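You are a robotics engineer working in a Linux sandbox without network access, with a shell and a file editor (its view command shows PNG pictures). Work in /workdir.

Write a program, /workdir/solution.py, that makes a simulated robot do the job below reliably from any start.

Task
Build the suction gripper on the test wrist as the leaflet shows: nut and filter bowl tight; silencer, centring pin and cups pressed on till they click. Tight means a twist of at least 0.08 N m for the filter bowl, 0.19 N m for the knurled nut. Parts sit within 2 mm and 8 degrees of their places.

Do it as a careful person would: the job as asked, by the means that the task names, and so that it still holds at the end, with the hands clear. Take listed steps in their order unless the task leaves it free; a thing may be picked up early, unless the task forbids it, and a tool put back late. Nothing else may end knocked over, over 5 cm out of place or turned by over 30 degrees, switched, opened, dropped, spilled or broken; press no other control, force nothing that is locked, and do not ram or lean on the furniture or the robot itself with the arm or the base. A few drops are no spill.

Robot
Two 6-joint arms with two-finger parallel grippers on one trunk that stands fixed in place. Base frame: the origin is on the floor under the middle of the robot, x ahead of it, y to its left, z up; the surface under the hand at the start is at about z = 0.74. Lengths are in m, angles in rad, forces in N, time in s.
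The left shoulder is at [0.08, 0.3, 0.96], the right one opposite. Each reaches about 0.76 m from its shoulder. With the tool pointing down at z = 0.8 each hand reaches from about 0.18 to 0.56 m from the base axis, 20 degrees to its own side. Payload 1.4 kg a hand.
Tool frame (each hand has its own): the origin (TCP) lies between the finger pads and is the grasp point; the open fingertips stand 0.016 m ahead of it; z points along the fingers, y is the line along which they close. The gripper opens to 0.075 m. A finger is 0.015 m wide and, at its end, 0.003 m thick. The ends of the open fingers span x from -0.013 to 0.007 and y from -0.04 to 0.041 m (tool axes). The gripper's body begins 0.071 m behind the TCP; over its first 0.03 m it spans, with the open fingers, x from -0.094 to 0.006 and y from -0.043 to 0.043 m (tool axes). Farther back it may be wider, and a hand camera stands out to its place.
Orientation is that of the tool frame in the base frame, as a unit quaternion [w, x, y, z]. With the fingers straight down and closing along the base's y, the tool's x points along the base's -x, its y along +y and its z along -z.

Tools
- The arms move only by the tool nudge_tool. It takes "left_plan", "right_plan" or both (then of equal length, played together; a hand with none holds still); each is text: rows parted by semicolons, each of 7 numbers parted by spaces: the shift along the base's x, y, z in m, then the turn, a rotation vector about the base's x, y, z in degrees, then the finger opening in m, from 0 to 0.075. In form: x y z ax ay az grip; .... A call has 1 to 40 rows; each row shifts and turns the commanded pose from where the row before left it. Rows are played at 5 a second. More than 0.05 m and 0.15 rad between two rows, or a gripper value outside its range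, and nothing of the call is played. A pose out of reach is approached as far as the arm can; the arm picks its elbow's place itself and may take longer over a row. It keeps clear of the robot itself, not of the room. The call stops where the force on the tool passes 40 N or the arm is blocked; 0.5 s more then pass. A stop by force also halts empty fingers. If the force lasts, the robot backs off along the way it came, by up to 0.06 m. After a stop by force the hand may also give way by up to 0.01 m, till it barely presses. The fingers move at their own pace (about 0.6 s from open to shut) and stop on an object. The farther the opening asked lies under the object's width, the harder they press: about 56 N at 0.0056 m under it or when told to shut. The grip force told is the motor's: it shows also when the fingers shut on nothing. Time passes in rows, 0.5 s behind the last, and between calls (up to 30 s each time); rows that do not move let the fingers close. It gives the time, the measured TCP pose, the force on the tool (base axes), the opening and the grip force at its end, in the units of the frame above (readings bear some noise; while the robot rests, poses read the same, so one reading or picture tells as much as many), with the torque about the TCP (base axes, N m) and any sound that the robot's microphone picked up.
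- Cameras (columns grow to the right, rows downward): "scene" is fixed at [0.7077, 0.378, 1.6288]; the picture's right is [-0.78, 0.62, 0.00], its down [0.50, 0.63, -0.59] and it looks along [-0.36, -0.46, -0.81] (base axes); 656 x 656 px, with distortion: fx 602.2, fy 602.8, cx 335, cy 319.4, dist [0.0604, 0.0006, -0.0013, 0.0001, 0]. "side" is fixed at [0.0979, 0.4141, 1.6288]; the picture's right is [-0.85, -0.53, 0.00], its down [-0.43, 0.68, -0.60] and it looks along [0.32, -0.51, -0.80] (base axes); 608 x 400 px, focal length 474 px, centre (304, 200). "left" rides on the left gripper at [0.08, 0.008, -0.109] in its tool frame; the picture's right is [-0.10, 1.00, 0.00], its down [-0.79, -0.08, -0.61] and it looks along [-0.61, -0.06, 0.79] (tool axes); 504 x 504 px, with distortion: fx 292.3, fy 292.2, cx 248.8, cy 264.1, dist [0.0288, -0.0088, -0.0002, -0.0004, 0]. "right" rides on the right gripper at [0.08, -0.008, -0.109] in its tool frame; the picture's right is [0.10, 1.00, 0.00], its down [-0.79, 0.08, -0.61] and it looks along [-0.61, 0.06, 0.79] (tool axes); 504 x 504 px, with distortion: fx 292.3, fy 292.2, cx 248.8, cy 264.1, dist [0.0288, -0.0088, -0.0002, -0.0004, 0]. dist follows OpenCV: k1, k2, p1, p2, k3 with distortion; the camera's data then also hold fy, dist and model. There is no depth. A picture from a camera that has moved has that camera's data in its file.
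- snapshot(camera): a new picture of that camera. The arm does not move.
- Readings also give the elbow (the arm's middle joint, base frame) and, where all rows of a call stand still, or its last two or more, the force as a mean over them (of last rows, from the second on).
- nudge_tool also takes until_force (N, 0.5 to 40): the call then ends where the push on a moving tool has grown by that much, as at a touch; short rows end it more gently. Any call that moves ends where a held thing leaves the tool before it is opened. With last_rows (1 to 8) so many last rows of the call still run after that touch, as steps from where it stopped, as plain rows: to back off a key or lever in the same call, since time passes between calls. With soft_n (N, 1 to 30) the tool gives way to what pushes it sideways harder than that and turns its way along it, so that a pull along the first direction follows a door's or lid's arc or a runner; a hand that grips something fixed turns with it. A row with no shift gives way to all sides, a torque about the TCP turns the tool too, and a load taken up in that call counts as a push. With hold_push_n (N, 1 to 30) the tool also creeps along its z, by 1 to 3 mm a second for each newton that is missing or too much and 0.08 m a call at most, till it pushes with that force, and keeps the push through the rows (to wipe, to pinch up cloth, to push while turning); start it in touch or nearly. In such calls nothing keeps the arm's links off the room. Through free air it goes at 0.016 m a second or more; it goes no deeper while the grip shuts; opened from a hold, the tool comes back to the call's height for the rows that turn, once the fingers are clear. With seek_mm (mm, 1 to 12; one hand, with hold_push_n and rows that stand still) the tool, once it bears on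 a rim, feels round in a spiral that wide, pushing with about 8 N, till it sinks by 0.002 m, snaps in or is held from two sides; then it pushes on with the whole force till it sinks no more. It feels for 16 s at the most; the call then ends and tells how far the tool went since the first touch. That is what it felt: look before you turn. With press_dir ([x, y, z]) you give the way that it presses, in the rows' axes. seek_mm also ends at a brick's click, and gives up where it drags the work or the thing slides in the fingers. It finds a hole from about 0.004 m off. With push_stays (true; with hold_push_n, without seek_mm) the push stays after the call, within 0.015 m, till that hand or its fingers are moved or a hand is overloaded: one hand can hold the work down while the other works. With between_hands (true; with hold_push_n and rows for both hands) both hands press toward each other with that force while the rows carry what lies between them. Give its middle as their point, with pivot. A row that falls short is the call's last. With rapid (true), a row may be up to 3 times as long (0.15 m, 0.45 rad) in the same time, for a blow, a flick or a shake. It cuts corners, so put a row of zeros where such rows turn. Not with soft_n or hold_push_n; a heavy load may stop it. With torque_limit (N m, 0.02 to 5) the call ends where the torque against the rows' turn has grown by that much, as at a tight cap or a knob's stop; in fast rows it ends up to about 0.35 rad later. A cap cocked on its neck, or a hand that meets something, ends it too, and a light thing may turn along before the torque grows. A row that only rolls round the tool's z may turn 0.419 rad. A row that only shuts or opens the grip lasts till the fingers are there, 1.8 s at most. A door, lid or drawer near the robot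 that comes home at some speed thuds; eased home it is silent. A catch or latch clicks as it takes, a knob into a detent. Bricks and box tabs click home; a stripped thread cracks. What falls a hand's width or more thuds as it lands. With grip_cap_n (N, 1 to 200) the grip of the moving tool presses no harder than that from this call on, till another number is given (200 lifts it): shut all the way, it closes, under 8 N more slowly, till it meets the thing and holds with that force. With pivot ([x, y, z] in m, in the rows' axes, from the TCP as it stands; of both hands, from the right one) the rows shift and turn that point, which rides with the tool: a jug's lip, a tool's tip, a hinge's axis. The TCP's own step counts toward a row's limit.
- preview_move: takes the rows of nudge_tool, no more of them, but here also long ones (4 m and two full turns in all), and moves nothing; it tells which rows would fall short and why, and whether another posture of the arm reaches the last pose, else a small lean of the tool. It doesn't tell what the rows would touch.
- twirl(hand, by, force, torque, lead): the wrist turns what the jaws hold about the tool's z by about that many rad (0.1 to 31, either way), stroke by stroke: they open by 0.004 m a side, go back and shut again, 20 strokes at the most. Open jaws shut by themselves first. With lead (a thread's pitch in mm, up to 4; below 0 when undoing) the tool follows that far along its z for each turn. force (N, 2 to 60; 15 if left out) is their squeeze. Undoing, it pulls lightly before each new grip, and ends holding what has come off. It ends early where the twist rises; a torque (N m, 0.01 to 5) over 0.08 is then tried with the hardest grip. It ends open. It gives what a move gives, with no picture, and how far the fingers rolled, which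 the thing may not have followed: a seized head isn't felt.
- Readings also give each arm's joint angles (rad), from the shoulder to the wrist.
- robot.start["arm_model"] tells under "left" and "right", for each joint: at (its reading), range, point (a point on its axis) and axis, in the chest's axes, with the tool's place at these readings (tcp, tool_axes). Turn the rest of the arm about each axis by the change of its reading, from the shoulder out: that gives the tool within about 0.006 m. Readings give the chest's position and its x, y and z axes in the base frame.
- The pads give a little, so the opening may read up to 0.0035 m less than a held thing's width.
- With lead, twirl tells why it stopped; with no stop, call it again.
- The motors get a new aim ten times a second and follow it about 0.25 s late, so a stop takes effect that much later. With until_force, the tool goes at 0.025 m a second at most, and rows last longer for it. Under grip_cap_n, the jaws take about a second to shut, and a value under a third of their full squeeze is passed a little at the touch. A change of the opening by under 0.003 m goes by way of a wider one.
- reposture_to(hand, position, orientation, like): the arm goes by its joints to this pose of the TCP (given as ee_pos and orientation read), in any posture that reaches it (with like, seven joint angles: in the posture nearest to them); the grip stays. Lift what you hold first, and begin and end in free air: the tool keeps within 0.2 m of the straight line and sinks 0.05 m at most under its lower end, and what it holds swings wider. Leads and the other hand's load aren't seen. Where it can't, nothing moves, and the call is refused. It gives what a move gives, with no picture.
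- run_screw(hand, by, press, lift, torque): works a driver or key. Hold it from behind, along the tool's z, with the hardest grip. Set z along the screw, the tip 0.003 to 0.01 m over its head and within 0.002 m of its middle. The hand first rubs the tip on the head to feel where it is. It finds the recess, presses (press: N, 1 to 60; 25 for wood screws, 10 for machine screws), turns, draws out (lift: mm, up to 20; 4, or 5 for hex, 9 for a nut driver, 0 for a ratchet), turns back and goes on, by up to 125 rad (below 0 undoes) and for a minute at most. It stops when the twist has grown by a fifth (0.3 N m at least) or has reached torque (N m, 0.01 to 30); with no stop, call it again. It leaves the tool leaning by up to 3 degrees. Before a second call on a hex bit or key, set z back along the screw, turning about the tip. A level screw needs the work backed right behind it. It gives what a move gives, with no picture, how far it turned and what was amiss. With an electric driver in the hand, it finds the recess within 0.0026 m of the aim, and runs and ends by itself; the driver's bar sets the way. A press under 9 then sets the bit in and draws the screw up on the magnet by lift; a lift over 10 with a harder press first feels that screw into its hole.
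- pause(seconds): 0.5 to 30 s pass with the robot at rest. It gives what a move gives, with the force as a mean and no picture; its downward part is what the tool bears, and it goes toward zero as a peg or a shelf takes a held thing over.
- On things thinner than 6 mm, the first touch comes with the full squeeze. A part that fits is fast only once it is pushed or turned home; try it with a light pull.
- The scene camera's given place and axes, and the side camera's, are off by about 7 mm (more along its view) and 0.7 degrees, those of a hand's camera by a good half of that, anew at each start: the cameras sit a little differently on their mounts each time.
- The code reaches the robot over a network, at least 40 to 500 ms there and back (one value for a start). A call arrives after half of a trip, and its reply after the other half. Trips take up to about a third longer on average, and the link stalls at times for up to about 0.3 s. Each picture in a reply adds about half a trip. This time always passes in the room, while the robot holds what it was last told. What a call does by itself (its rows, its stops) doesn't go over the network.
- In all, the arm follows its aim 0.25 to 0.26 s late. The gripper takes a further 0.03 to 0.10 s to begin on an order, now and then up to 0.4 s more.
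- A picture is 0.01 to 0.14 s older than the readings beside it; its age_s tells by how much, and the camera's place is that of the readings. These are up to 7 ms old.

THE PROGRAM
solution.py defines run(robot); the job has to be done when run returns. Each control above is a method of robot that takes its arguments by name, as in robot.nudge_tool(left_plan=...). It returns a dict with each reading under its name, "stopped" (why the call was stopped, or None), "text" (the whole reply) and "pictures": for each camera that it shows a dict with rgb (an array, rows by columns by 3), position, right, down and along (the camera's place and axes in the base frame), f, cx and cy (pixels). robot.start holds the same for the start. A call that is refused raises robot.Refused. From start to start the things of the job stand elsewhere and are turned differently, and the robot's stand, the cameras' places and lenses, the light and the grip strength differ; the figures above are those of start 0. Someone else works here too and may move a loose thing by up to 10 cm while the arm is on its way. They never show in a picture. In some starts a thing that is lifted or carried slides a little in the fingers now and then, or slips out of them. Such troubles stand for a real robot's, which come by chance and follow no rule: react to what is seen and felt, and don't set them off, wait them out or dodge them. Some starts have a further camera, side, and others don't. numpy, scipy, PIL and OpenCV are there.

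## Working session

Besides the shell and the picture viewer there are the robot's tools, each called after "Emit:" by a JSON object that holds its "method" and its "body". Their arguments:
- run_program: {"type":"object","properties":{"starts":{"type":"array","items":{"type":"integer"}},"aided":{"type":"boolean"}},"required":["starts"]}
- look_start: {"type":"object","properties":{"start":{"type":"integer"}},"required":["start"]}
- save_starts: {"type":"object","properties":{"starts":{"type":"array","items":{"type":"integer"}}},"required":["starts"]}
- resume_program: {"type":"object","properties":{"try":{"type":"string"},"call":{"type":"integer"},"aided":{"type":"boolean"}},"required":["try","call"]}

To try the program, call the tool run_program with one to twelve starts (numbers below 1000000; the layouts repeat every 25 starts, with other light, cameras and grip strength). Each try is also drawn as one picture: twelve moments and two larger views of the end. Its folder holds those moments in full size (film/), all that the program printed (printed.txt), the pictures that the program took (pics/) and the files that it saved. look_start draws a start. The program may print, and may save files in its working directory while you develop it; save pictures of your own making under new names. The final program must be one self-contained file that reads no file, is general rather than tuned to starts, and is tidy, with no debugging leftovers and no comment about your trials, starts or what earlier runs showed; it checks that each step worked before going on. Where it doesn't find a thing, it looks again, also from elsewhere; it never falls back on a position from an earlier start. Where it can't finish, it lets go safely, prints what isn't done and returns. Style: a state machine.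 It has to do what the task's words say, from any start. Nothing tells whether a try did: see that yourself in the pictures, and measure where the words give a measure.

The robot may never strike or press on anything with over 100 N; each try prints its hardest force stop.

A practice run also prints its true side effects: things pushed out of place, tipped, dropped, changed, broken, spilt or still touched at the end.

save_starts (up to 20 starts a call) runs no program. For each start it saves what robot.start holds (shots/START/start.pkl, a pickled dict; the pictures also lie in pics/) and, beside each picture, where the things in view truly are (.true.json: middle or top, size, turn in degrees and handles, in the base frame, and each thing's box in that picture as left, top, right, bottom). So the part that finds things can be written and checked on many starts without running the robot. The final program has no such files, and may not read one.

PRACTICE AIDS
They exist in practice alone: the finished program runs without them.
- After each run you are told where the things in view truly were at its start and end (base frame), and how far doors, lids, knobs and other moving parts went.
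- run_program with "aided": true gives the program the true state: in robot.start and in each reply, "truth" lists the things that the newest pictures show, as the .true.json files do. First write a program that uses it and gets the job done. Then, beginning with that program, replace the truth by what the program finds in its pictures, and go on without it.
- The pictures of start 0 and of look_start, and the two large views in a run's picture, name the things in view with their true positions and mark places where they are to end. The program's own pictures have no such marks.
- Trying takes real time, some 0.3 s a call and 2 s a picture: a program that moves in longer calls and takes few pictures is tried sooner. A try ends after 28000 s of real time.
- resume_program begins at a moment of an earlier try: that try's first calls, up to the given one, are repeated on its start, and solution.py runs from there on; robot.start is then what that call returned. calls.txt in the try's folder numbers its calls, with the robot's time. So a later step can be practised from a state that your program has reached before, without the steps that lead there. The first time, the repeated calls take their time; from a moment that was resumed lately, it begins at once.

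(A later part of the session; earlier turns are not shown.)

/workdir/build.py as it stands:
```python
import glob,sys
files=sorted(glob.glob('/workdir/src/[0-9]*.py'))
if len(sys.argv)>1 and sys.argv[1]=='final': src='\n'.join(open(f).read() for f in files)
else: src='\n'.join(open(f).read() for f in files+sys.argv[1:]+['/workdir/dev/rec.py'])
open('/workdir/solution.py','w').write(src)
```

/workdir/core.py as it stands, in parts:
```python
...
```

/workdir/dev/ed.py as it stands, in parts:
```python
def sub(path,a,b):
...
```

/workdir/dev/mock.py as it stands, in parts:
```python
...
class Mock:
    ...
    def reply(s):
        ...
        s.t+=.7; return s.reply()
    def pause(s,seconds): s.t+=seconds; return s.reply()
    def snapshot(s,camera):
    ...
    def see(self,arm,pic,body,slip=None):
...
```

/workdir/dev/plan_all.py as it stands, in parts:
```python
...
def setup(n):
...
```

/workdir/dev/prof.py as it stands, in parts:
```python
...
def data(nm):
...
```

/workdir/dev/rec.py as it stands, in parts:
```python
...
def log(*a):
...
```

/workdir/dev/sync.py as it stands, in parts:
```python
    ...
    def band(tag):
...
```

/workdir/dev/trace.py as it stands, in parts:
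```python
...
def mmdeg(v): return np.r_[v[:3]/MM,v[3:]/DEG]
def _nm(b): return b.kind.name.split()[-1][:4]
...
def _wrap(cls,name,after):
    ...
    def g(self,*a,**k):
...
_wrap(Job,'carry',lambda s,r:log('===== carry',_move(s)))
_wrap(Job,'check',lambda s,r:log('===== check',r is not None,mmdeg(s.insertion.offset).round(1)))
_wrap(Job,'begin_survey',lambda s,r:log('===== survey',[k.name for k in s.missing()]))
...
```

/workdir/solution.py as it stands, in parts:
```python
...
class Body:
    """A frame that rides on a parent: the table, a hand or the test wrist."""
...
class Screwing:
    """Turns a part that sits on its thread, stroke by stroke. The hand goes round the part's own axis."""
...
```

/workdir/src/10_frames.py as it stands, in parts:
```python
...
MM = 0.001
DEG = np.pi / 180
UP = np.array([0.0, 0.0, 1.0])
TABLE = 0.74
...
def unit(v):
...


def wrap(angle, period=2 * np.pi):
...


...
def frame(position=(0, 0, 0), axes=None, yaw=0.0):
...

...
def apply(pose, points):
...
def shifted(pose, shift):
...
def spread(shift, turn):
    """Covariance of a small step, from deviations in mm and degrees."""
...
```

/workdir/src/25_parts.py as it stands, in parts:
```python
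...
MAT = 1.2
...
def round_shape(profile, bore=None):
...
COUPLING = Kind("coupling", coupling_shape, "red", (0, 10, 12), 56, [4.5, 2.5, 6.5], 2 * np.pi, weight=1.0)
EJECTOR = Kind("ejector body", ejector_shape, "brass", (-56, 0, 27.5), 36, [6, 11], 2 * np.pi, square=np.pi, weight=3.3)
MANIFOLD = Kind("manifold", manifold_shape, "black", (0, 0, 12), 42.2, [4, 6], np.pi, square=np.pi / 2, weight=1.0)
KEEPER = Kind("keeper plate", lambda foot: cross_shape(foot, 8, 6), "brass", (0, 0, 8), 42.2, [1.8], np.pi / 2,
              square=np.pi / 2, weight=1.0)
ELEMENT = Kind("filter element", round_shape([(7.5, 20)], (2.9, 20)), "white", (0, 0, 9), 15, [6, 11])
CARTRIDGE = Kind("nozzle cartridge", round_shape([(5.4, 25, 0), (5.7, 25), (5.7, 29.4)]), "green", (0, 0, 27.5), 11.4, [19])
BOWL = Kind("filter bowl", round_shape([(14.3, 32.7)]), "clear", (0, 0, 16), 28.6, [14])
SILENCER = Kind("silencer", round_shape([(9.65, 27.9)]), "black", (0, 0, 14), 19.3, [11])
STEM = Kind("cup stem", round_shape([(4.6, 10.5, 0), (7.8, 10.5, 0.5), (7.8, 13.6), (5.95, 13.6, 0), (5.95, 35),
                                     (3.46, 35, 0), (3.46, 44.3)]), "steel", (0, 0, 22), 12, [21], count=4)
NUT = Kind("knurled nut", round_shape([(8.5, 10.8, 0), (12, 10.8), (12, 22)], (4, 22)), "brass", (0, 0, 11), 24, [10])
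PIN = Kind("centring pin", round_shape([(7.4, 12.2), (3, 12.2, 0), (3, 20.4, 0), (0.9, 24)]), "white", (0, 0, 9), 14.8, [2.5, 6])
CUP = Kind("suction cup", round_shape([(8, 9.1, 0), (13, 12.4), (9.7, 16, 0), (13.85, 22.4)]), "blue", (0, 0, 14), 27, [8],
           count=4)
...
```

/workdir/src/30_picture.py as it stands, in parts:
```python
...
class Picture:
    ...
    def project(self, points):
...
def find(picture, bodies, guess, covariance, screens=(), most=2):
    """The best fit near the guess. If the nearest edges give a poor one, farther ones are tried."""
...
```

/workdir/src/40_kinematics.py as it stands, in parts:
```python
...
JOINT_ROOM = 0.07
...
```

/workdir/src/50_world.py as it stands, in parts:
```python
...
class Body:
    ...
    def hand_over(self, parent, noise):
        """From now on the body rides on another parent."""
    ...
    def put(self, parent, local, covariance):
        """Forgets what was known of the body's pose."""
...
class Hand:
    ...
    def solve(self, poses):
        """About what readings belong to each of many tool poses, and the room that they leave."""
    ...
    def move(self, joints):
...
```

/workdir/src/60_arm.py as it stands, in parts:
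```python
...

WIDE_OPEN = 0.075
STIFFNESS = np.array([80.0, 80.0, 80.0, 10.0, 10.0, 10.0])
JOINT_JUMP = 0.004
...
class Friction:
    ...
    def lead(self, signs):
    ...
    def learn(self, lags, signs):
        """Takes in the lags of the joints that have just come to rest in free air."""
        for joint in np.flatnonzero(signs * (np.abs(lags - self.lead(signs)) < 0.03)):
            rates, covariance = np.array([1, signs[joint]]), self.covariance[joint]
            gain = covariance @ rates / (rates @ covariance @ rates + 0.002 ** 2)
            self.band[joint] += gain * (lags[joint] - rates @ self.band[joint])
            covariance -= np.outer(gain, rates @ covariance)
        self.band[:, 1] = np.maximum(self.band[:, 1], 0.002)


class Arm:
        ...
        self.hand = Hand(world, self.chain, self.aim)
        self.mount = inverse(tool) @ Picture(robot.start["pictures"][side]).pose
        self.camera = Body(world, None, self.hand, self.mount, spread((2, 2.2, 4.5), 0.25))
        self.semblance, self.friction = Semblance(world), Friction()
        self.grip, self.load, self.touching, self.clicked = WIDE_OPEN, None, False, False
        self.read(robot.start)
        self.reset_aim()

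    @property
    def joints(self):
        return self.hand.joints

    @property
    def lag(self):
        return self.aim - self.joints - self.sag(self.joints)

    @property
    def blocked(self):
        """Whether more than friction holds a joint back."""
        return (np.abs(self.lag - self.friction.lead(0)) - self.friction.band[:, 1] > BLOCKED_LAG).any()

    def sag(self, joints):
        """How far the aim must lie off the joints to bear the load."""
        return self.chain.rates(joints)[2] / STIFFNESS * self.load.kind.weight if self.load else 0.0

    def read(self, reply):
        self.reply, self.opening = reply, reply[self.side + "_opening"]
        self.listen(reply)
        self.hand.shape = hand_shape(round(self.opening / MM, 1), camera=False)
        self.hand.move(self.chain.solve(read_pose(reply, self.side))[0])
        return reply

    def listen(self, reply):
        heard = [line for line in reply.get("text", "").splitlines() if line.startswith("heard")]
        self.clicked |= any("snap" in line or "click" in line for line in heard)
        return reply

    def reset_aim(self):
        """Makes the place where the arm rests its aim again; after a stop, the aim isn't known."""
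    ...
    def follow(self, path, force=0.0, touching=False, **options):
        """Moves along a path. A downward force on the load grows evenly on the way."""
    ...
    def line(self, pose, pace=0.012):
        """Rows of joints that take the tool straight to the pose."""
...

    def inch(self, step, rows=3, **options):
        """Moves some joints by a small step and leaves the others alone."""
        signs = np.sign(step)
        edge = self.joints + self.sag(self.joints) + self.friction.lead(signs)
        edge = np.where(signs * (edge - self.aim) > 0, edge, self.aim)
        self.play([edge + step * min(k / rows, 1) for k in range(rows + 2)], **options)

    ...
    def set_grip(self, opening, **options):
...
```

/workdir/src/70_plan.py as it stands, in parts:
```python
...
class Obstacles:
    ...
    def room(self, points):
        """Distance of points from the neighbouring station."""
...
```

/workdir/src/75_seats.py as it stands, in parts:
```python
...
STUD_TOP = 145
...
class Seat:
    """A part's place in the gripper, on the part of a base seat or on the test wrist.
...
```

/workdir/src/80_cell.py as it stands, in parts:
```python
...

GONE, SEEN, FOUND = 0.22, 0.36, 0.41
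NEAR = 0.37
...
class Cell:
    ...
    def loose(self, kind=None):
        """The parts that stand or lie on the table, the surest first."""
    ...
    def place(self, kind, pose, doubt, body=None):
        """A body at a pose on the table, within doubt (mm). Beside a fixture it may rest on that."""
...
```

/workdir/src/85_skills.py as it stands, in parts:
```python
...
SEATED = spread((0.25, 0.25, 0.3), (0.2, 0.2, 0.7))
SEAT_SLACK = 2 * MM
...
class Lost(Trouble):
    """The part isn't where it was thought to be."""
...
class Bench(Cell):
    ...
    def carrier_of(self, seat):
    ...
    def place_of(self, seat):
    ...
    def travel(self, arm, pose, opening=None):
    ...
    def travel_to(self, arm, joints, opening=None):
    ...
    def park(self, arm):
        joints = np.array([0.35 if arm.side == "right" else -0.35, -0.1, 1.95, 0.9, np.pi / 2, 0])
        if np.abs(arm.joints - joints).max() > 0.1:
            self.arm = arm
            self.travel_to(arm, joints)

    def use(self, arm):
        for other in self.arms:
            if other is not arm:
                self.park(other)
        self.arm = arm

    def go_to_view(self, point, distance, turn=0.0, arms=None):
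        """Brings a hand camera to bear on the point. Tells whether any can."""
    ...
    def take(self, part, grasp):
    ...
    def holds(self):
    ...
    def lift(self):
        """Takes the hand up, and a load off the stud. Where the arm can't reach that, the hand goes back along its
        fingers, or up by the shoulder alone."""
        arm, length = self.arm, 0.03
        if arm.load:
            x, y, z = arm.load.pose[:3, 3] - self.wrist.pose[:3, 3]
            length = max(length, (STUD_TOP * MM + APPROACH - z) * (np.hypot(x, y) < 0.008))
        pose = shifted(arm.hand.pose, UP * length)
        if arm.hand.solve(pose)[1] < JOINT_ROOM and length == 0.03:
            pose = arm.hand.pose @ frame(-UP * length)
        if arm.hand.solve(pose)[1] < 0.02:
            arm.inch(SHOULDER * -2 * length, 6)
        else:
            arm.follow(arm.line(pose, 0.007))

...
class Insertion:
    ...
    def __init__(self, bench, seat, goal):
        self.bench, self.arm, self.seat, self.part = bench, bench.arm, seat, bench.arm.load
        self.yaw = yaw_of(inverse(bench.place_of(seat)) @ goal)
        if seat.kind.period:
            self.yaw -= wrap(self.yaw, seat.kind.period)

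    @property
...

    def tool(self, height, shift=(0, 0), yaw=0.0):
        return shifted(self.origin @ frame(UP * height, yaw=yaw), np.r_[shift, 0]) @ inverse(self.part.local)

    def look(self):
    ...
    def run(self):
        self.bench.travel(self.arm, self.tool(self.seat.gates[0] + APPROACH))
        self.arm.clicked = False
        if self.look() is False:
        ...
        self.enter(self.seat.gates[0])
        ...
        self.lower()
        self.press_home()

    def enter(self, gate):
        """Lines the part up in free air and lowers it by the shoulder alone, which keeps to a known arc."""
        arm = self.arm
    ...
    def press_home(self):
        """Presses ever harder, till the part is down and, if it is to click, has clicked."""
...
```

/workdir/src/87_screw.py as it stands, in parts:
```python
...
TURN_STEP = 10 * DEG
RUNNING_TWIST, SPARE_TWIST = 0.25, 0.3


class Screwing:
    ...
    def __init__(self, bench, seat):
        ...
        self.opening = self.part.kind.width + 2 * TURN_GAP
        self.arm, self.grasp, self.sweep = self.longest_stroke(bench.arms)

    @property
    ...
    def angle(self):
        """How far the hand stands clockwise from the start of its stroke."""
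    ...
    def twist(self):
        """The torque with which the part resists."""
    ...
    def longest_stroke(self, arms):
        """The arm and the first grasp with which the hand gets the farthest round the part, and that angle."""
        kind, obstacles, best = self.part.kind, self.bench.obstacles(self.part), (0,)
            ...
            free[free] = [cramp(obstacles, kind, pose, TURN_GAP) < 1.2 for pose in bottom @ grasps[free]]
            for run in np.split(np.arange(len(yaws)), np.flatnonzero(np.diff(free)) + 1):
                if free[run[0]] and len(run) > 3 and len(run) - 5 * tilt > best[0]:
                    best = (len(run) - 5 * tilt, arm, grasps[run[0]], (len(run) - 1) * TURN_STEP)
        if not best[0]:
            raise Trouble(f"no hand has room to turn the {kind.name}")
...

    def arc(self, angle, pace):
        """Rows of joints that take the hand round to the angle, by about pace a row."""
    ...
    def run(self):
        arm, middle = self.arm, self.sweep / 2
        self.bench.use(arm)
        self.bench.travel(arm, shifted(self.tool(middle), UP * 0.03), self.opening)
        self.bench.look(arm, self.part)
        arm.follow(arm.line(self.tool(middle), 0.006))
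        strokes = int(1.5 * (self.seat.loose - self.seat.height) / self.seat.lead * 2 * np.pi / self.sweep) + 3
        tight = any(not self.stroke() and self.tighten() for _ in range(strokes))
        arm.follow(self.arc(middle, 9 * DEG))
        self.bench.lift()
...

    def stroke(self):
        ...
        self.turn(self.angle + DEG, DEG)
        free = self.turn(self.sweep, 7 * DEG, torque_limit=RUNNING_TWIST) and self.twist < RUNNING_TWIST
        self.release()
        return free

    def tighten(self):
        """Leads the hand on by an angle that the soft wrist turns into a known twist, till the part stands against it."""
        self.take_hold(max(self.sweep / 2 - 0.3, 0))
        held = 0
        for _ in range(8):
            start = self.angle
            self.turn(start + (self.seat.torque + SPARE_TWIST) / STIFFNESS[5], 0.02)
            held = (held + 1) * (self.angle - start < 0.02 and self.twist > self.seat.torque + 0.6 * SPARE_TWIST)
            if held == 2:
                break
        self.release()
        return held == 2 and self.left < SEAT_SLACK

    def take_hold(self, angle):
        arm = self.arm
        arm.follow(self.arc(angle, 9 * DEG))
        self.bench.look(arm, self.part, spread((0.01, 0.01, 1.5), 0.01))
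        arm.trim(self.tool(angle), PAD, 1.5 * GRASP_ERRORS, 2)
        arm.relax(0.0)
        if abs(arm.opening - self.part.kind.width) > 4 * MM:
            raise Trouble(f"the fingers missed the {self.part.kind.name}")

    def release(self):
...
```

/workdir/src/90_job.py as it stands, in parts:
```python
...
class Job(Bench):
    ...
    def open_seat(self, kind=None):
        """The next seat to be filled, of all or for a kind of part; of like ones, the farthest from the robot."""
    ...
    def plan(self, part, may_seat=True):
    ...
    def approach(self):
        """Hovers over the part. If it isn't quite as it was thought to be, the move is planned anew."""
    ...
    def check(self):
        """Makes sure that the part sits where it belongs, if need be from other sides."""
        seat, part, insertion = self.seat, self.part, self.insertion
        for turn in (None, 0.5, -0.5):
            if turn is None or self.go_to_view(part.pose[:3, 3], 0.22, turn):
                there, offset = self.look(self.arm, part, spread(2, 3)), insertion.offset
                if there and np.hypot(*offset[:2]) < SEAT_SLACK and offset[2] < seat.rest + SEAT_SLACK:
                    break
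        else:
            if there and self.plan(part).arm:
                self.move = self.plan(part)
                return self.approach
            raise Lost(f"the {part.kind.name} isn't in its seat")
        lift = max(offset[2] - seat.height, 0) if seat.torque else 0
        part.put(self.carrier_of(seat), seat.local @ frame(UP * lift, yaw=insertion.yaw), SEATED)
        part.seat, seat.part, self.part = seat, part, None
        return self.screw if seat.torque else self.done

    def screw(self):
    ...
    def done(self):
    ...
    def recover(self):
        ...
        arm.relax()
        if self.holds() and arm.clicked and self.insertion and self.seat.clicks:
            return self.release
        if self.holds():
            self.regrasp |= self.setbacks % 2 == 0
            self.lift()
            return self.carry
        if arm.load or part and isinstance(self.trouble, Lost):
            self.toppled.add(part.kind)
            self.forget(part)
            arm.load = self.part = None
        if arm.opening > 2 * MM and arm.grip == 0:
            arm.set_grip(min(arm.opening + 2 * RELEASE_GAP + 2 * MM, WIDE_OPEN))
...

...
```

View /workdir/v/a.png

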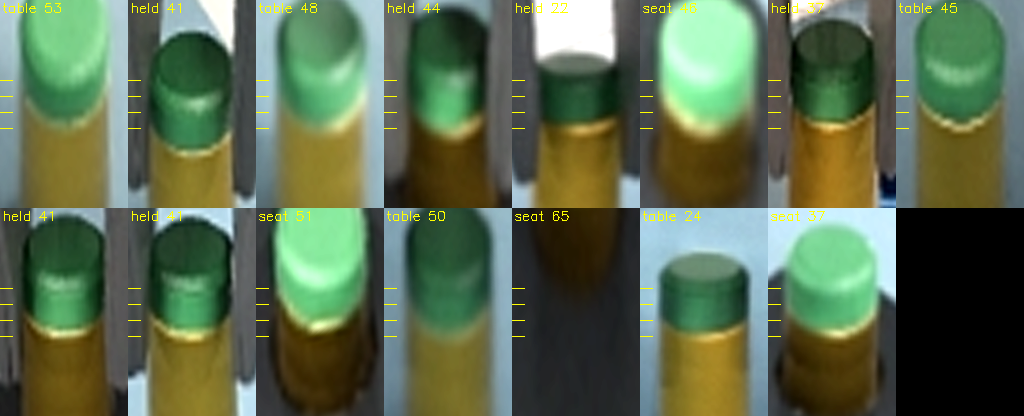

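```bash
cd /workdir && export OMP_NUM_THREADS=1 OPENBLAS_NUM_THREADS=1; cat > /tmp/t.py <<'E'
exec(open('/workdir/dev/prof.py').read())
D=data('nozzle cartridge')
def test(prof):
    b=round_shape(prof); S={'table':b(MAT).done(),'held':b(0).done()}; S['seat']=S['held']; R={}
    for tag,pic,pose,sc in D:
        m=[(S[tag],np.eye(4))]; f=find(pic,m,pose,spread(.6,1),sc); g=find(pic,m,pose,spread(3,4),sc,3)
        d=np.linalg.norm(pic.project(apply(f.pose,UP*.027))-pic.project(apply(g.pose,UP*.027)))
        R.setdefault(tag,[]).append((f.support,g.support,d>3,d>3 and g.support>f.support+.06))
    print(prof,{t:np.r_[np.mean(v,0)[:2].round(2),np.sum(v,0)[2:]].tolist() for t,v in R.items()})
test([(5.4,25,0),(5.7,25),(5.7,29.4)])
test([(5.5,24.3,0),(5.7,24.3),(5.7,29.2,0),(5.3,29.8)])
test([(5.5,24.2,0),(5.7,24.2,2),(5.7,29.2,0),(5.3,29.8)])
test([(5.5,24.2,0),(5.7,24.2,2),(5.7,29.6)])
E
python /tmp/t.py; cat src/35_search.py
```

```text
[(5.4, 25, 0), (5.7, 25), (5.7, 29.4)] {'table': [0.68, 0.73, 0.0, 0.0], 'held': [0.6, 0.68, 4.0, 4.0], 'seat': [0.5, 0.53, 2.0, 1.0]}
[(5.5, 24.3, 0), (5.7, 24.3), (5.7, 29.2, 0), (5.3, 29.8)] {'table': [0.65, 0.71, 0.0, 0.0], 'held': [0.56, 0.67, 2.0, 2.0], 'seat': [0.47, 0.55, 2.0, 2.0]}
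[(5.5, 24.2, 0), (5.7, 24.2, 2), (5.7, 29.2, 0), (5.3, 29.8)] {'table': [0.65, 0.69, 0.0, 0.0], 'held': [0.58, 0.69, 1.0, 1.0], 'seat': [0.51, 0.59, 2.0, 2.0]}
[(5.5, 24.2, 0), (5.7, 24.2, 2), (5.7, 29.6)] {'table': [0.65, 0.7, 0.0, 0.0], 'held': [0.59, 0.68, 3.0, 3.0], 'seat': [0.56, 0.62, 2.0, 2.0]}
# ---------------------------------------------------------------- searching a picture

def colours(picture, mat):
    """Masks of the parts' colours, judged against the colour of the mat."""
    light = cv2.GaussianBlur(np.log(picture.rgb.astype(np.float32) + 12), (0, 0), 1.0)
    light -= np.median(light[::2, ::2][mat | (mat.sum() < 200)], axis=0)
    red, green, blue = np.moveaxis(light, 2, 0)
    bright, warm, greenish = (red + green + blue) / 3, red - blue, green - (red + blue) / 2
    plain = (warm > -0.25) & (warm < 0.5) & (np.abs(greenish) < 0.12)
    return {"red": (warm > 0.4) & (greenish < 0.04), "brass": (warm > 0.4) & (greenish > 0.1 * warm),
            "green": (warm > -0.25) & (warm < 0.45) & (greenish > 0.14), "blue": warm < -0.28,
            "black": plain & (bright < -0.4), "white": plain & (warm > 0.08) & (bright > -0.25),
            "clear": plain & (bright > -0.3), "steel": plain, "mat": plain & (warm < 0.07) & (bright > -0.6)}


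class Template:
    """The edges to look for when a thing rests in some way, about the point that has its telling colour."""

    def __init__(self, kind, rest):
        self.kind, self.rest, self.mark = kind, rest, apply(rest, kind.mark)
        self.upright = abs(rest[2, 2]) > 0.99
        self.shape = kind.standing if rest[2, 2] > 0.99 else kind.shape
        self.round = self.upright and not kind.period
        eye = apply(inverse(rest), self.mark + ((-0.17, 0, 0.23) if self.round else UP))
        points, tangents, weights = self.shape.outline_from(eye)
        keep = np.flatnonzero((weights > 0.5) & ~self.shape.hides(eye, points, -0.15 * MM))
        self.edges = np.float32([apply(rest, points[keep]) - self.mark, tangents[keep] @ rest[:3, :3].T])
        self.few = self.edges[:, np.linspace(0, len(keep) - 1, 48 if self.upright else 32).astype(int)]
        reach = np.linalg.norm(self.edges[0, :, :2], axis=1).max()
        self.coarse = int(reach > 0.035)
        turns = (FACING - 10 * DEG, FACING + 12 * DEG) if kind in FIXTURES else (0, kind.period or 2 * np.pi)
        self.turns = np.arange(*turns, (6 if self.coarse else 4) * MM / reach)


@functools.lru_cache(None)
def templates_of(kind):
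    return [Template(kind, rest) for rest in kind.rests]


class Search:
    """Looks for things on a region of the table, up to some distance, where the known ones leave a picture free.

    view is the table's pose in the camera, and doubt its covariance.
    """

    def __init__(self, picture, view, doubt, screens, region, distance):
        self.picture, self.view, self.doubt, self.screens = picture, view, doubt, screens
        self.region, self.distance, self.eye = region, distance, inverse(view)[:3, 3]
        self.free = ~picture.silhouette(screens, 2)
        bare = self.free | picture.silhouette([body for body in screens if body[0] in (WRIST.standing, RACK.standing)], 2)
        edges = picture.edges * bare[..., None]
        self.edges = [cv2.GaussianBlur(edges, (0, 0), blur) for blur in (0.8, 2.0)]
        near = cv2.GaussianBlur(np.dstack([edges, np.hypot(edges[..., 0], edges[..., 1])])[::2, ::2], (0, 0), 3.5)
        self.busy = near[..., 2] - np.hypot(near[..., 0], near[..., 1]) > 0.012
        pixels = np.stack(np.meshgrid(*map(np.arange, picture.extent)), -1)[::2, ::2]
        self.rays = (picture.rays(pixels) @ view[:3, :3]).reshape(*pixels.shape[:2], 3)
        self.colours = colours(picture, self.free[::2, ::2] & self.spots(0.0)[1])
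        self.busy &= cv2.blur(np.float32(self.colours["mat"] | ~self.free)[::2, ::2], (35, 35)) > 0.2

    def spots(self, height):
        """Where every other pixel's ray comes down to the height, and whether that is to be searched."""
        lengths = (height - self.eye[2]) / np.minimum(self.rays[..., 2], -1e-3)
        spots = self.eye + self.rays * lengths[..., None]
        return spots, self.region(spots[..., 0], spots[..., 1]) & (lengths < self.distance)

    def scores(self, edges, origins, axes, coarse=0):
        """How well edge points and their tangents meet the picture, for each of many poses in the camera."""
        points, tangents = edges[:, None] @ np.float32(axes).reshape(-1, 3, 3).swapaxes(1, 2)
        points = np.float32(origins).reshape(-1, 1, 3) + points
        x, y = (tangents[..., k] * points[..., 2] - tangents[..., 2] * points[..., k] for k in (0, 1))
        seen = cv2.remap(self.edges[coarse], self.picture.project(points), None, cv2.INTER_LINEAR)
        return np.maximum((seen[..., 0] * (y * y - x * x) - seen[..., 1] * 2 * x * y) / (x * x + y * y + 1e-12), -0.2).mean(1)

    def propose(self, template):
        """The likeliest poses on the table."""
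        spots, seeds = self.spots(template.mark[2])
        if template.kind not in FIXTURES:
            seeds &= (self.colours[template.kind.colour] & self.free)[::2, ::2] & (self.busy | bool(template.coarse))
        if template.coarse:
            seeds[1::2], seeds[:, 1::2] = False, False
        elif not template.upright:
            seeds &= np.indices(seeds.shape).sum(0) % 2 == 0
        spots, found = spots[seeds][::seeds.sum() // 20000 + 1], []
        if not len(spots):
            return found
        yaws = np.array([np.arctan2(*(spots - self.eye).T[1::-1])] if template.round else template.turns[:, None])
        scores = np.array([self.scores(template.few, apply(self.view, spots), self.view[:3, :3] @ turn_about(2, yaw),
                                       template.coarse) for yaw in yaws])
        yaws, scores = np.broadcast_to(yaws, scores.shape)[scores.argmax(0), np.arange(len(spots))], scores.max(0)
        while len(found) <= template.kind.count and scores.max() > 0.21 - 0.06 * template.coarse:
            k = scores.argmax()
            found.append(frame(spots[k], yaw=yaws[k]) @ frame(-template.mark) @ template.rest)
            scores[np.linalg.norm(spots - spots[k], axis=1) < 0.012 + 0.02 * template.coarse] = 0
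        return found

    def best_turn(self, template, pose):
        """The pose in the camera turned about its own axis to where its holes and pins fit best."""
        turns = np.arange(0, template.kind.period, 2 * DEG)
        edges = template.edges + np.float32([template.mark, (0, 0, 0)])[:, None]
        scores = self.scores(edges, pose[:3, 3], pose[:3, :3] @ turn_about(2, turns))
        return pose @ frame(yaw=turns[scores.argmax()])

    def on_mat(self, cover):
        """How much of what lies round a patch of the picture is mat."""
        ring = (cv2.dilate(np.uint8(cover), disc(10)) > cv2.dilate(np.uint8(cover), disc(3))) & self.free
        return (self.colours["mat"] & ring).sum() / max(ring.sum(), 1)


class Find:
    """A proposal, fitted to the picture. Its merit tells how well it explains that."""

    def __init__(self, search, template, pose):
        self.kind, picture, model = template.kind, search.picture, [(template.shape, np.eye(4))]
        middle, guess = template.shape.middle * UP, search.view @ pose
        errors = about(middle, in_own_axes(pose, spread((12, 12, 2), (1, 1, 6) if template.upright else (11, 11, 7))))
        errors += adjoint(inverse(pose)) @ search.doubt @ adjoint(inverse(pose)).T
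        widths = (4, 3, 2, 1.3, 0.9) if template.coarse else (2.5, 1.6, 1.2, 0.9)
        fit = Fit(picture, model, guess, errors, search.screens, widths=widths)
        if self.kind in (COUPLING, MANIFOLD):
            fit = Fit(picture, model, search.best_turn(template, fit.pose), errors, search.screens, widths=(1.3, 0.9))
        eye = inverse(fit.pose)[:3, 3]
        points, _, weights = template.shape.outline_from(eye)
        shown = fit.count / weights[~template.shape.hides(eye, points, -0.15 * MM)].sum()
        self.cover = picture.silhouette([(template.shape, fit.pose)])
        self.merit = (fit.support + fit.weakest) / 2 * min(1, shown + 0.15) * (search.on_mat(self.cover) > 0.25)
        fitted = inverse(search.view) @ fit.pose
        axes = rotation(UP * yaw_of(fitted @ inverse(pose))) @ pose[:3, :3] if template.upright else fitted[:3, :3]
        ray = apply(fitted, middle) - search.eye
        self.fitted = fit.pose
        self.pose = frame(search.eye + ray * (apply(pose, middle) - search.eye)[2] / ray[2] - axes @ middle, axes)
```

```bash
cd /workdir && cat dev/ed.py && cat src/00_head.py src/10_frames.py && grep -n "CARTRIDGE =\|MANIFOLD =" src/25_parts.py && grep -n "Seat(CUP\|Seat(PIN" src/75_seats.py
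```

```text
def sub(path,a,b):
    s=open('/workdir/'+path).read(); assert s.count(a)==1,(path,a,s.count(a)); open('/workdir/'+path,'w').write(s.replace(a,b))
import contextlib
import functools
import itertools

import cv2
import numpy as np
from scipy.linalg import block_diag
from scipy.spatial import ConvexHull
from scipy.spatial.transform import Rotation

PIXEL_ORIGIN = 0.5
FAINT_EDGE = 0.05
EDGE_NOISE = 1.0
# ---------------------------------------------------------------- frames

MM = 0.001
DEG = np.pi / 180
UP = np.array([0.0, 0.0, 1.0])
TABLE = 0.74


class Trouble(Exception):
    """A step didn't work out."""


def unit(v):
    return v / np.maximum(np.linalg.norm(v, axis=-1, keepdims=True), 1e-12)


def wrap(angle, period=2 * np.pi):
    return (angle + period / 2) % period - period / 2


def rotation(vector):
    return cv2.Rodrigues(np.array(vector, float))[0]


def rotation_vector(matrix):
    return Rotation.from_matrix(matrix).as_rotvec()


def frame(position=(0, 0, 0), axes=None, yaw=0.0):
    pose = np.eye(4)
    pose[:3, :3] = rotation(UP * yaw) if axes is None else axes
    pose[:3, 3] = position
    return pose


def inverse(pose):
    return frame(-pose[:3, :3].T @ pose[:3, 3], pose[:3, :3].T)


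def apply(pose, points):
    return np.asarray(points) @ pose[:3, :3].T + pose[:3, 3]


def shifted(pose, shift):
    return frame(pose[:3, 3] + shift, pose[:3, :3])


def nudged(pose, step):
    """The pose after a small shift and turn, both in its own axes."""
    return pose @ frame(step[:3], rotation(step[3:]))


def step_between(pose, other):
    relative = inverse(pose) @ other
    return np.r_[relative[:3, 3], rotation_vector(relative[:3, :3])]


def skew(v):
    return np.array([[0, -v[2], v[1]], [v[2], 0, -v[0]], [-v[1], v[0], 0]])


def adjoint(pose):
    """Takes a small step in the pose's own axes to the same step in the outer frame."""
    axes = pose[:3, :3]
    return np.block([[axes, skew(pose[:3, 3]) @ axes], [np.zeros((3, 3)), axes]])


def yaw_of(pose):
    return np.arctan2(pose[1, 0] - pose[0, 1], pose[0, 0] + pose[1, 1])


def lean_of(pose):
    return np.arccos(np.clip(pose[2, 2], -1, 1))


def stands(pose):
    return pose[2, 2] > 0.95


def spread(shift, turn):
    """Covariance of a small step, from deviations in mm and degrees."""
    return np.diag(np.r_[np.broadcast_to(shift, 3) * MM, np.broadcast_to(turn, 3) * DEG] ** 2)


def in_own_axes(pose, covariance):
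    """The covariance of a step in the outer frame's axes, in those of the pose."""
    axes = np.kron(np.eye(2), pose[:3, :3])
    return axes.T @ covariance @ axes


def about(point, covariance):
    """The covariance of a step whose turns go round the point instead of the origin."""
    return adjoint(frame(point)) @ covariance @ adjoint(frame(point)).T

101:MANIFOLD = Kind("manifold", manifold_shape, "black", (0, 0, 12), 42.2, [4, 6], np.pi, square=np.pi / 2, weight=1.0)
105:CARTRIDGE = Kind("nozzle cartridge", round_shape([(5.4, 25, 0), (5.7, 25), (5.7, 29.4)]), "green", (0, 0, 27.5), 11.4, [19])
35:    cups = [Seat(CUP, 126, [135.5], stem, clicks=True) for stem in stems]
36:    pin = Seat(PIN, 135, [STUD_TOP], clicks=True)
```

```bash
cd /workdir && python - <<'E'
exec(open('dev/ed.py').read())
sub('src/25_parts.py','42.2, [4, 6], np.pi, square','42.2, [6.3], np.pi, square')
sub('src/25_parts.py','''round_shape([(5.4, 25, 0), (5.7, 25), (5.7, 29.4)]), "green", (0, 0, 27.5), 11.4, [19])''','''round_shape([(5.5, 24.2, 0), (5.7, 24.2, 2), (5.7, 29.2, 0), (5.3, 29.8)]), "green",
                 (0, 0, 27.5), 11.4, [18])''')
sub('src/75_seats.py','Seat(CUP, 126,','Seat(CUP, 127,')
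sub('src/75_seats.py','Seat(PIN, 135,','Seat(PIN, 137,')
sub('src/60_arm.py','''        for joint in np.flatnonzero(signs * (np.abs(lags - self.lead(signs)) < 0.03)):''','''        for joint in np.flatnonzero(signs):''')
sub('src/60_arm.py','''gain * (lags[joint] - rates @ self.band[joint])''','''gain * np.clip(lags[joint] - rates @ self.band[joint], -0.015, 0.015)''')
sub('src/85_skills.py','''            self.arm = arm
            self.travel_to(arm, joints)

    def use(self, arm):
        for other in self.arms:
            if other is not arm:
                self.park(other)
        self.arm = arm
''','''            self.switch_to(arm)
            self.travel_to(arm, joints)

    def switch_to(self, arm):
        """A stop of one arm shifts the other's aim too, so that is set anew."""
        if arm is not self.arm:
            self.arm = arm
            arm.reset_aim()

    def use(self, arm):
        for other in self.arms:
            if other is not arm:
                self.park(other)
        self.switch_to(arm)
''')
sub('src/85_skills.py','''        pose = shifted(arm.hand.pose, UP * length)
        if arm.hand.solve(pose)[1] < JOINT_ROOM and length == 0.03:
            pose = arm.hand.pose @ frame(-UP * length)
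''','''        pose = shifted(arm.hand.pose, UP * length) if length > CLEAR else arm.clear_of(arm.hand.pose)
''')
sub('src/85_skills.py','''        arm, length = self.arm, 0.03
''','''        arm, length = self.arm, CLEAR
''')
sub('src/85_skills.py','''        """Takes the hand up, and a load off the stud. Where the arm can't reach that, the hand goes back along its
        fingers, or up by the shoulder alone."""''','''        """Takes the hand up, and a load off the stud; by the shoulder alone where the arm can't reach that."""''')
sub('src/60_arm.py','''WIDE_OPEN = 0.075
''','''WIDE_OPEN, CLEAR = 0.075, 0.03
''')
sub('src/60_arm.py','''    def inch(self, step''','''    def clear_of(self, pose):
        """The pose a little higher or, where that is out of reach, a little back along the fingers."""
        raised = shifted(pose, UP * CLEAR)
        return raised if self.hand.solve(raised)[1] > JOINT_ROOM else pose @ frame(-UP * CLEAR)

    def inch(self, step''')
sub('src/87_screw.py','shifted(self.tool(middle), UP * 0.03)','arm.clear_of(self.tool(middle))')
sub('src/87_screw.py','''RUNNING_TWIST, SPARE_TWIST = 0.25, 0.3
''','''RUNNING_TWIST, SPARE_TWIST, WRIST_FRICTION = 0.25, 0.3, 0.08
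''')
sub('src/87_screw.py','''        free = self.turn(self.sweep, 7 * DEG, torque_limit=RUNNING_TWIST) and self.twist < RUNNING_TWIST
''','''        near = self.left < 1.5 * MM + self.seat.lead
        free = self.turn(self.sweep, 7 * DEG, torque_limit=RUNNING_TWIST * (1 if near else 2)) and self.twist < RUNNING_TWIST
''')
sub('src/87_screw.py','''        """Leads the hand on by an angle that the soft wrist turns into a known twist, till the part stands against it."""
        self.take_hold(max(self.sweep / 2 - 0.3, 0))
        held = 0
        for _ in range(8):
            start = self.angle
            self.turn(start + (self.seat.torque + SPARE_TWIST) / STIFFNESS[5], 0.02)
            held = (held + 1) * (self.angle - start < 0.02 and self.twist > self.seat.torque + 0.6 * SPARE_TWIST)
            if held == 2:
                break
        self.release()
        return held == 2 and self.left < SEAT_SLACK
''','''        """Leads the hand on by an angle that the soft wrist turns into a known twist. The part is tight if it bears
        that three times running, at the end of its thread."""
        self.take_hold(max(self.sweep / 2 - 0.3, 0))
        twists, borne = [], 0.0
        while len(twists) < 3 or len(twists) < 9 and 0.04 < borne < self.seat.torque + 0.08:
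            self.turn(self.angle + (self.seat.torque + SPARE_TWIST) / STIFFNESS[5], 0.02)
            twists.append(self.twist - WRIST_FRICTION)
            borne = np.mean(twists[-3:])
        self.release()
        return borne > self.seat.torque + 0.02 and self.left < SEAT_SLACK
''')
sub('src/90_job.py','''        """Makes sure that the part sits where it belongs, if need be from other sides."""
        seat, part, insertion = self.seat, self.part, self.insertion
        for turn in (None, 0.5, -0.5):
            if turn is None or self.go_to_view(part.pose[:3, 3], 0.22, turn):
                there, offset = self.look(self.arm, part, spread(2, 3)), insertion.offset
                if there and np.hypot(*offset[:2]) < SEAT_SLACK and offset[2] < seat.rest + SEAT_SLACK:
                    break
        else:
            if there and self.plan(part).arm:
                self.move = self.plan(part)
                return self.approach
            raise Lost(f"the {part.kind.name} isn't in its seat")
        lift = max(offset[2] - seat.height, 0) if seat.torque else 0
        part.put(self.carrier_of(seat), seat.local @ frame(UP * lift, yaw=insertion.yaw), SEATED)
        part.seat, seat.part, self.part = seat, part, None
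        return self.screw if seat.torque else self.done
''','''        """Makes sure that the part sits where it belongs, if need be from other sides. One that doesn't is taken anew."""
        seat, part, insertion, there = self.seat, self.part, self.insertion, False
        for turn in (None, 0.5, -0.5):
            if turn is None or self.go_to_view(self.place_of(seat)[:3, 3], 0.22, turn):
                there = insertion.locate()
                if there and insertion.seated:
                    insertion.assume(max(insertion.offset[2], seat.height) if seat.torque else seat.height, SEATED)
                    part.seat, seat.part, self.part = seat, part, None
                    return self.screw if seat.torque else self.done
        part.hand_over(self.world.table, spread(0.5, 0.5))
        self.insertion = None
        if not there:
            raise Lost(f"the {part.kind.name} isn't in its seat")
        return self.choose
''')
sub('src/90_job.py','''        if self.holds() and arm.clicked and self.insertion and self.seat.clicks:
            return self.release
        if self.holds():
            self.regrasp |= self.setbacks % 2 == 0
            self.lift()
            return self.carry
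''','''        if self.holds() and arm.clicked and self.insertion and self.seat.clicks:
            self.insertion.pressed = True
            return self.release
        if self.holds():
            self.regrasp, self.insertion = self.regrasp or self.setbacks % 2 == 0, None
            self.lift()
            return self.carry
        if part and self.insertion and np.hypot(*self.insertion.offset[:2]) < 0.01:
            return self.release if arm.load else self.check
        self.insertion = None
''')
sub('src/85_skills.py','''        if seat.kind.period:
            self.yaw -= wrap(self.yaw, seat.kind.period)
''','''        self.pressed = False
        if seat.kind.period:
            self.yaw -= wrap(self.yaw, seat.kind.period)
''')
sub('src/85_skills.py','''    def tool(self, height, shift=(0, 0), yaw=0.0):''','''    @property
    def seated(self):
        x, y, z = self.offset[:3]
        return np.hypot(x, y) < SEAT_SLACK and z < self.seat.rest + SEAT_SLACK and (self.pressed or not self.seat.clicks)

    def assume(self, height, covariance):
        """Takes the part to be over its seat, at that height."""
        local = self.seat.local @ frame(UP * (height - self.seat.height), yaw=self.yaw)
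        self.part.put(self.bench.carrier_of(self.seat), local, covariance)

    def locate(self):
        """Looks for the part once it is let go: in its seat, or caught on the way there. Tells whether it was seen."""
        bench, seat = self.bench, self.seat
        self.assume(seat.rest, SEATED + spread((0, 0, 0.7), 0))
        if bench.look(self.arm, self.part, spread(2, 3)) and (self.pressed or self.part.fit.support > PLAIN):
            return True
        for gate in seat.gates[seat.gates < STUD_TOP * MM]:
            self.assume(gate, spread(1.5, (2, 2, 8)))
            if bench.see(bench.arm, bench.picture, self.part) and self.part.fit.support > PLAIN:
                return True
        return False

    def tool(self, height, shift=(0, 0), yaw=0.0):''')
sub('src/85_skills.py','if bench.look(self.arm, self.part, spread(2, 3))','if bench.look(bench.arm, self.part, spread(2, 3))')
sub('src/85_skills.py','''        self.press_home()

''','''        self.press_home()
        self.pressed = True

''')
sub('src/80_cell.py','GONE, SEEN, FOUND = 0.22, 0.36, 0.41','GONE, SEEN, FOUND, PLAIN = 0.22, 0.36, 0.41, 0.46')
sub('dev/trace.py',"_wrap(Job,'check',lambda s,r:log('===== check',r is not None,mmdeg(s.insertion.offset).round(1)))","_wrap(Job,'check',lambda s,r:log('===== check',r and r.__name__))\n_wrap(Insertion,'locate',lambda s,r:log('* locate',r,mmdeg(s.offset).round(1)))")
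E
cat > dev/drops.py <<'E'
class Job(Job):
    """experiment: drop parts and picture them"""
    def choose(self):
        rng=self.__dict__.setdefault('rng',np.random.default_rng(int(abs(self.robot.start['truth'][0]['centre'][0]*1000+self.robot.start['truth'][1]['yaw']))))
        todo=self.__dict__.setdefault('todo',[self.loose(k)[i] for k,i in [(NUT,0),(CUP,0),(SILENCER,0),(BOWL,0),(PIN,0),(CUP,1),(CARTRIDGE,0),(ELEMENT,0),(STEM,0),(CUP,2),(KEEPER,0),(COUPLING,0),(MANIFOLD,0),(EJECTOR,0)] if len(self.loose(k))>i])
        self.setbacks=0
        if not todo: return None
        part=todo.pop(0); self.seat=self.open_seat(part.kind); self.part=part
        if not part.known: return self.choose
        self.move=self.plan(part)
        if not self.move.arm: return self.choose
        self.approach(); self.take(part,self.move.grasp); arm=self.arm
        h=rng.choice([0.01,.05,.12]); self.travel(arm,shifted(arm.hand.pose,UP*h+unit((arm.chain.root-arm.hand.pose[:3,3])*(1,1,0))*h*.3))
        p=part.pose[:3,3].copy(); others=[np.array(t['centre']) for t in REC.truth if t['name']==part.kind.name and np.linalg.norm(t['centre']-p)>.04]
        arm.set_grip(min(part.kind.width+.004,.075)); arm.load=None; self.robot.pause(seconds=3)
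        self.place(part.kind,frame(np.r_[p[:2],0]),5,part); part.known=False
        self.go_to_view(np.r_[p[:2],TABLE],.27,0); self.look(self.arm)
        T=[t for t in REC.truth if t['name']==part.kind.name and all(np.linalg.norm(t['centre']-o)>.005 for o in others)]
        t=min(T,key=lambda t:np.linalg.norm(t['centre'][:2]-p[:2]),default=None)
        log('===== DROP',_nm(part),'h %d'%((p[2]-TABLE)*1000),t and ('moved %d tilt %s'%(np.linalg.norm(t['centre'][:2]-p[:2])*1000,t['tilt']),t['centre'],t['foot_top_z'],t['yaw']))
        if t and t['tilt']>10:
            for turn in (.7,-.7):
                if self.go_to_view(np.array(t['centre']),.22,turn): self.look(self.arm)
        self.part=None
        return self.choose
E
export OMP_NUM_THREADS=1 OPENBLAS_NUM_THREADS=1; python build.py dev/trace.py; (timeout 500 python dev/mock.py 21) 2>&1 | tail -5; grep -c TROUBLE /tmp/mock/log.txt; python build.py dev/trace.py dev/drops.py;  (timeout 500 python dev/mock.py 21) 2>&1 | tail -5; grep -E "DROP|TROUBLE" /tmp/mock/log.txt | head -5
```

```text
Giving up: a place is out of reach.
Not done: knurled nut (not tight), centring pin, suction cup, suction cup, suction cup, suction cup
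calls 534 sim 742.4 cpu 56
16
calls 196 sim 253.3 cpu 19
31 34.5 ===== TROUBLE the hand doesn't get down to the knurled nut
39 44.4 ===== TROUBLE the hand doesn't get down to the suction cup
57 71.1 ===== DROP sile h 147 None
64 78.5 ===== TROUBLE the hand doesn't get down to the filter bowl
82 103.4 ===== DROP pin h 85 None
```

```bash
cd /workdir && python - <<'E'
exec(open('dev/ed.py').read())
sub('dev/mock.py',"    def pause(s,seconds)","    def reposture_to(s,hand,**k): s.cmd[hand]=s.C[hand].pose(s.q[hand]); return s.reply()\n    def pause(s,seconds)")
E
export OMP_NUM_THREADS=1 OPENBLAS_NUM_THREADS=1; python build.py dev/trace.py; (timeout 500 python dev/mock.py 21) 2>&1 | tail -5; grep TROUBLE /tmp/mock/log.txt | head -3; python build.py dev/trace.py dev/drops.py;  (timeout 500 python dev/mock.py 21) 2>&1 | tail -5; grep -E "DROP|TROUBLE" /tmp/mock/log.txt | head -5
```

```text
Giving up: a place is out of reach.
Not done: knurled nut (not tight), centring pin, suction cup, suction cup, suction cup, suction cup
calls 461 sim 636.8 cpu 36
448 616.9 ===== TROUBLE a place is out of reach
450 620.3 ===== TROUBLE a place is out of reach
452 623.7 ===== TROUBLE a place is out of reach
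calls 221 sim 283.4 cpu 16
39 46.3 ===== DROP nut h 150 None
53 63.4 ===== DROP cup h 80 None
67 82.3 ===== DROP sile h 40 ('moved 2 tilt 0', [0.463, -0.47, 0.754], [0.74, 0.768], -6.0)
81 99.6 ===== DROP bowl h 80 None
95 117.7 ===== DROP pin h 149 None
```

```bash
cd /workdir && export OMP_NUM_THREADS=1 OPENBLAS_NUM_THREADS=1; cat > /tmp/t.py <<'E'
exec(open('/workdir/dev/plan_all.py').read().split('def one')[0])
c=setup(21); w=c.world
for seat in c.seats:
    part=(c.loose(seat.kind) or [Body(w,seat.kind,w.table,frame(),spread(1,1))])[0]
    part.put(c.carrier_of(seat),seat.local@frame(UP*(seat.rest-seat.height)*(seat.kind is NUT)),spread(1,1)); part.seat=seat; seat.part=part
    if seat.kind is NUT: break
c.unseen=0; s=Screwing(c,seat); a=s.arm; print(a.side,s.sweep/DEG,np.degrees(np.arccos(-s.grasp[2,2])))
for ang in np.arange(0,s.sweep+.01,.4):
    p=s.tool(ang); print(round(ang/DEG),[round(float(a.hand.solve(x)[1]),2) for x in (p,shifted(p,UP*.03),p@frame(-UP*.03))],a.hand.solve(p)[0])
E
python /tmp/t.py;  python build.py dev/trace.py; grep -n "out of reach" solution.py
```

```text
right 230.0 1.9090959104164224e-06
0 [0.11, 0.11, 0.11] [-0.311  0.642  1.351  1.149  1.572  1.953]
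23 [0.34, 0.23, 0.23] [-0.318  0.714  1.231  1.197  1.573  1.546]
46 [0.28, 0.17, 0.17] [-0.31   0.793  1.096  1.254  1.572  1.154]
69 [0.21, 0.1, 0.1] [-0.289  0.868  0.963  1.311  1.572  0.775]
92 [0.16, 0.04, 0.04] [-0.26   0.926  0.858  1.359  1.572  0.404]
115 [0.14, 0.01, 0.01] [-0.226  0.952  0.81   1.381  1.571  0.038]
138 [0.15, 0.03, 0.03] [-0.191  0.936  0.84   1.367  1.571 -0.327]
160 [0.2, 0.08, 0.08] [-0.16   0.885  0.934  1.325  1.57  -0.696]
183 [0.26, 0.15, 0.15] [-0.137  0.812  1.063  1.268  1.57  -1.073]
206 [0.33, 0.21, 0.21] [-0.125  0.734  1.199  1.21   1.57  -1.461]
229 [0.19, 0.19, 0.19] [-0.129  0.659  1.324  1.16   1.57  -1.865]
1140:            if reply["stopped"] or "out of reach" in reply["text"]:
1192:            raise Trouble("a place is out of reach")
1196:        """The pose a little higher or, where that is out of reach, a little back along the fingers."""
1767:            raise Trouble("a place is out of reach")
```

```bash
cd /workdir && python - <<'E'
exec(open('dev/ed.py').read())
sub('src/87_screw.py','''        self.arm, self.grasp, self.sweep = self.longest_stroke(bench.arms)
''','''        self.arm, self.grasp, self.sweep, self.entry = self.longest_stroke(bench.arms)
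''')
sub('src/87_screw.py','''        """The arm and the first grasp with which the hand gets the farthest round the part, and that angle."""''','''        """The arm and the first grasp with which the hand gets the farthest round the part, that angle, and the one at
        which the hand has the most room to come and go."""''')
sub('src/87_screw.py','''            for run in np.split(np.arange(len(yaws)), np.flatnonzero(np.diff(free)) + 1):
                if free[run[0]] and len(run) > 3 and len(run) - 5 * tilt > best[0]:
                    best = (len(run) - 5 * tilt, arm, grasps[run[0]], (len(run) - 1) * TURN_STEP)
''','''            room = arm.hand.solve(np.array([arm.clear_of(pose) for pose in top @ grasps]))[1]
            for run in np.split(np.arange(len(yaws)), np.flatnonzero(np.diff(free)) + 1):
                if free[run[0]] and len(run) > max(3, best[0] + 5 * tilt) and room[run].max() > JOINT_ROOM:
                    entry = np.argmax(np.minimum(room[run], 0.2) - 0.01 * np.abs(yaws[run] - yaws[run].mean()))
                    best = (len(run) - 5 * tilt, arm, grasps[run[0]], (len(run) - 1) * TURN_STEP, entry * TURN_STEP)
''')
sub('src/87_screw.py','''        arm, middle = self.arm, self.sweep / 2
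        self.bench.use(arm)
        self.bench.travel(arm, arm.clear_of(self.tool(middle)), self.opening)
        self.bench.look(arm, self.part)
        arm.follow(arm.line(self.tool(middle), 0.006))
''','''        arm = self.arm
        self.bench.use(arm)
        self.bench.travel(arm, arm.clear_of(self.tool(self.entry)), self.opening)
        self.bench.look(arm, self.part)
        arm.follow(arm.line(self.tool(self.entry), 0.006))
''')
sub('src/87_screw.py','self.arc(middle, 9 * DEG)','self.arc(self.entry, 9 * DEG)')
E
export OMP_NUM_THREADS=1 OPENBLAS_NUM_THREADS=1; python build.py dev/trace.py; (timeout 500 python dev/mock.py 21) 2>&1 | tail -5; grep TROUBLE /tmp/mock/log.txt | head -3; python build.py dev/trace.py dev/drops.py
```

```text
The suction gripper is built.
calls 752 sim 1139.5 cpu 61
```

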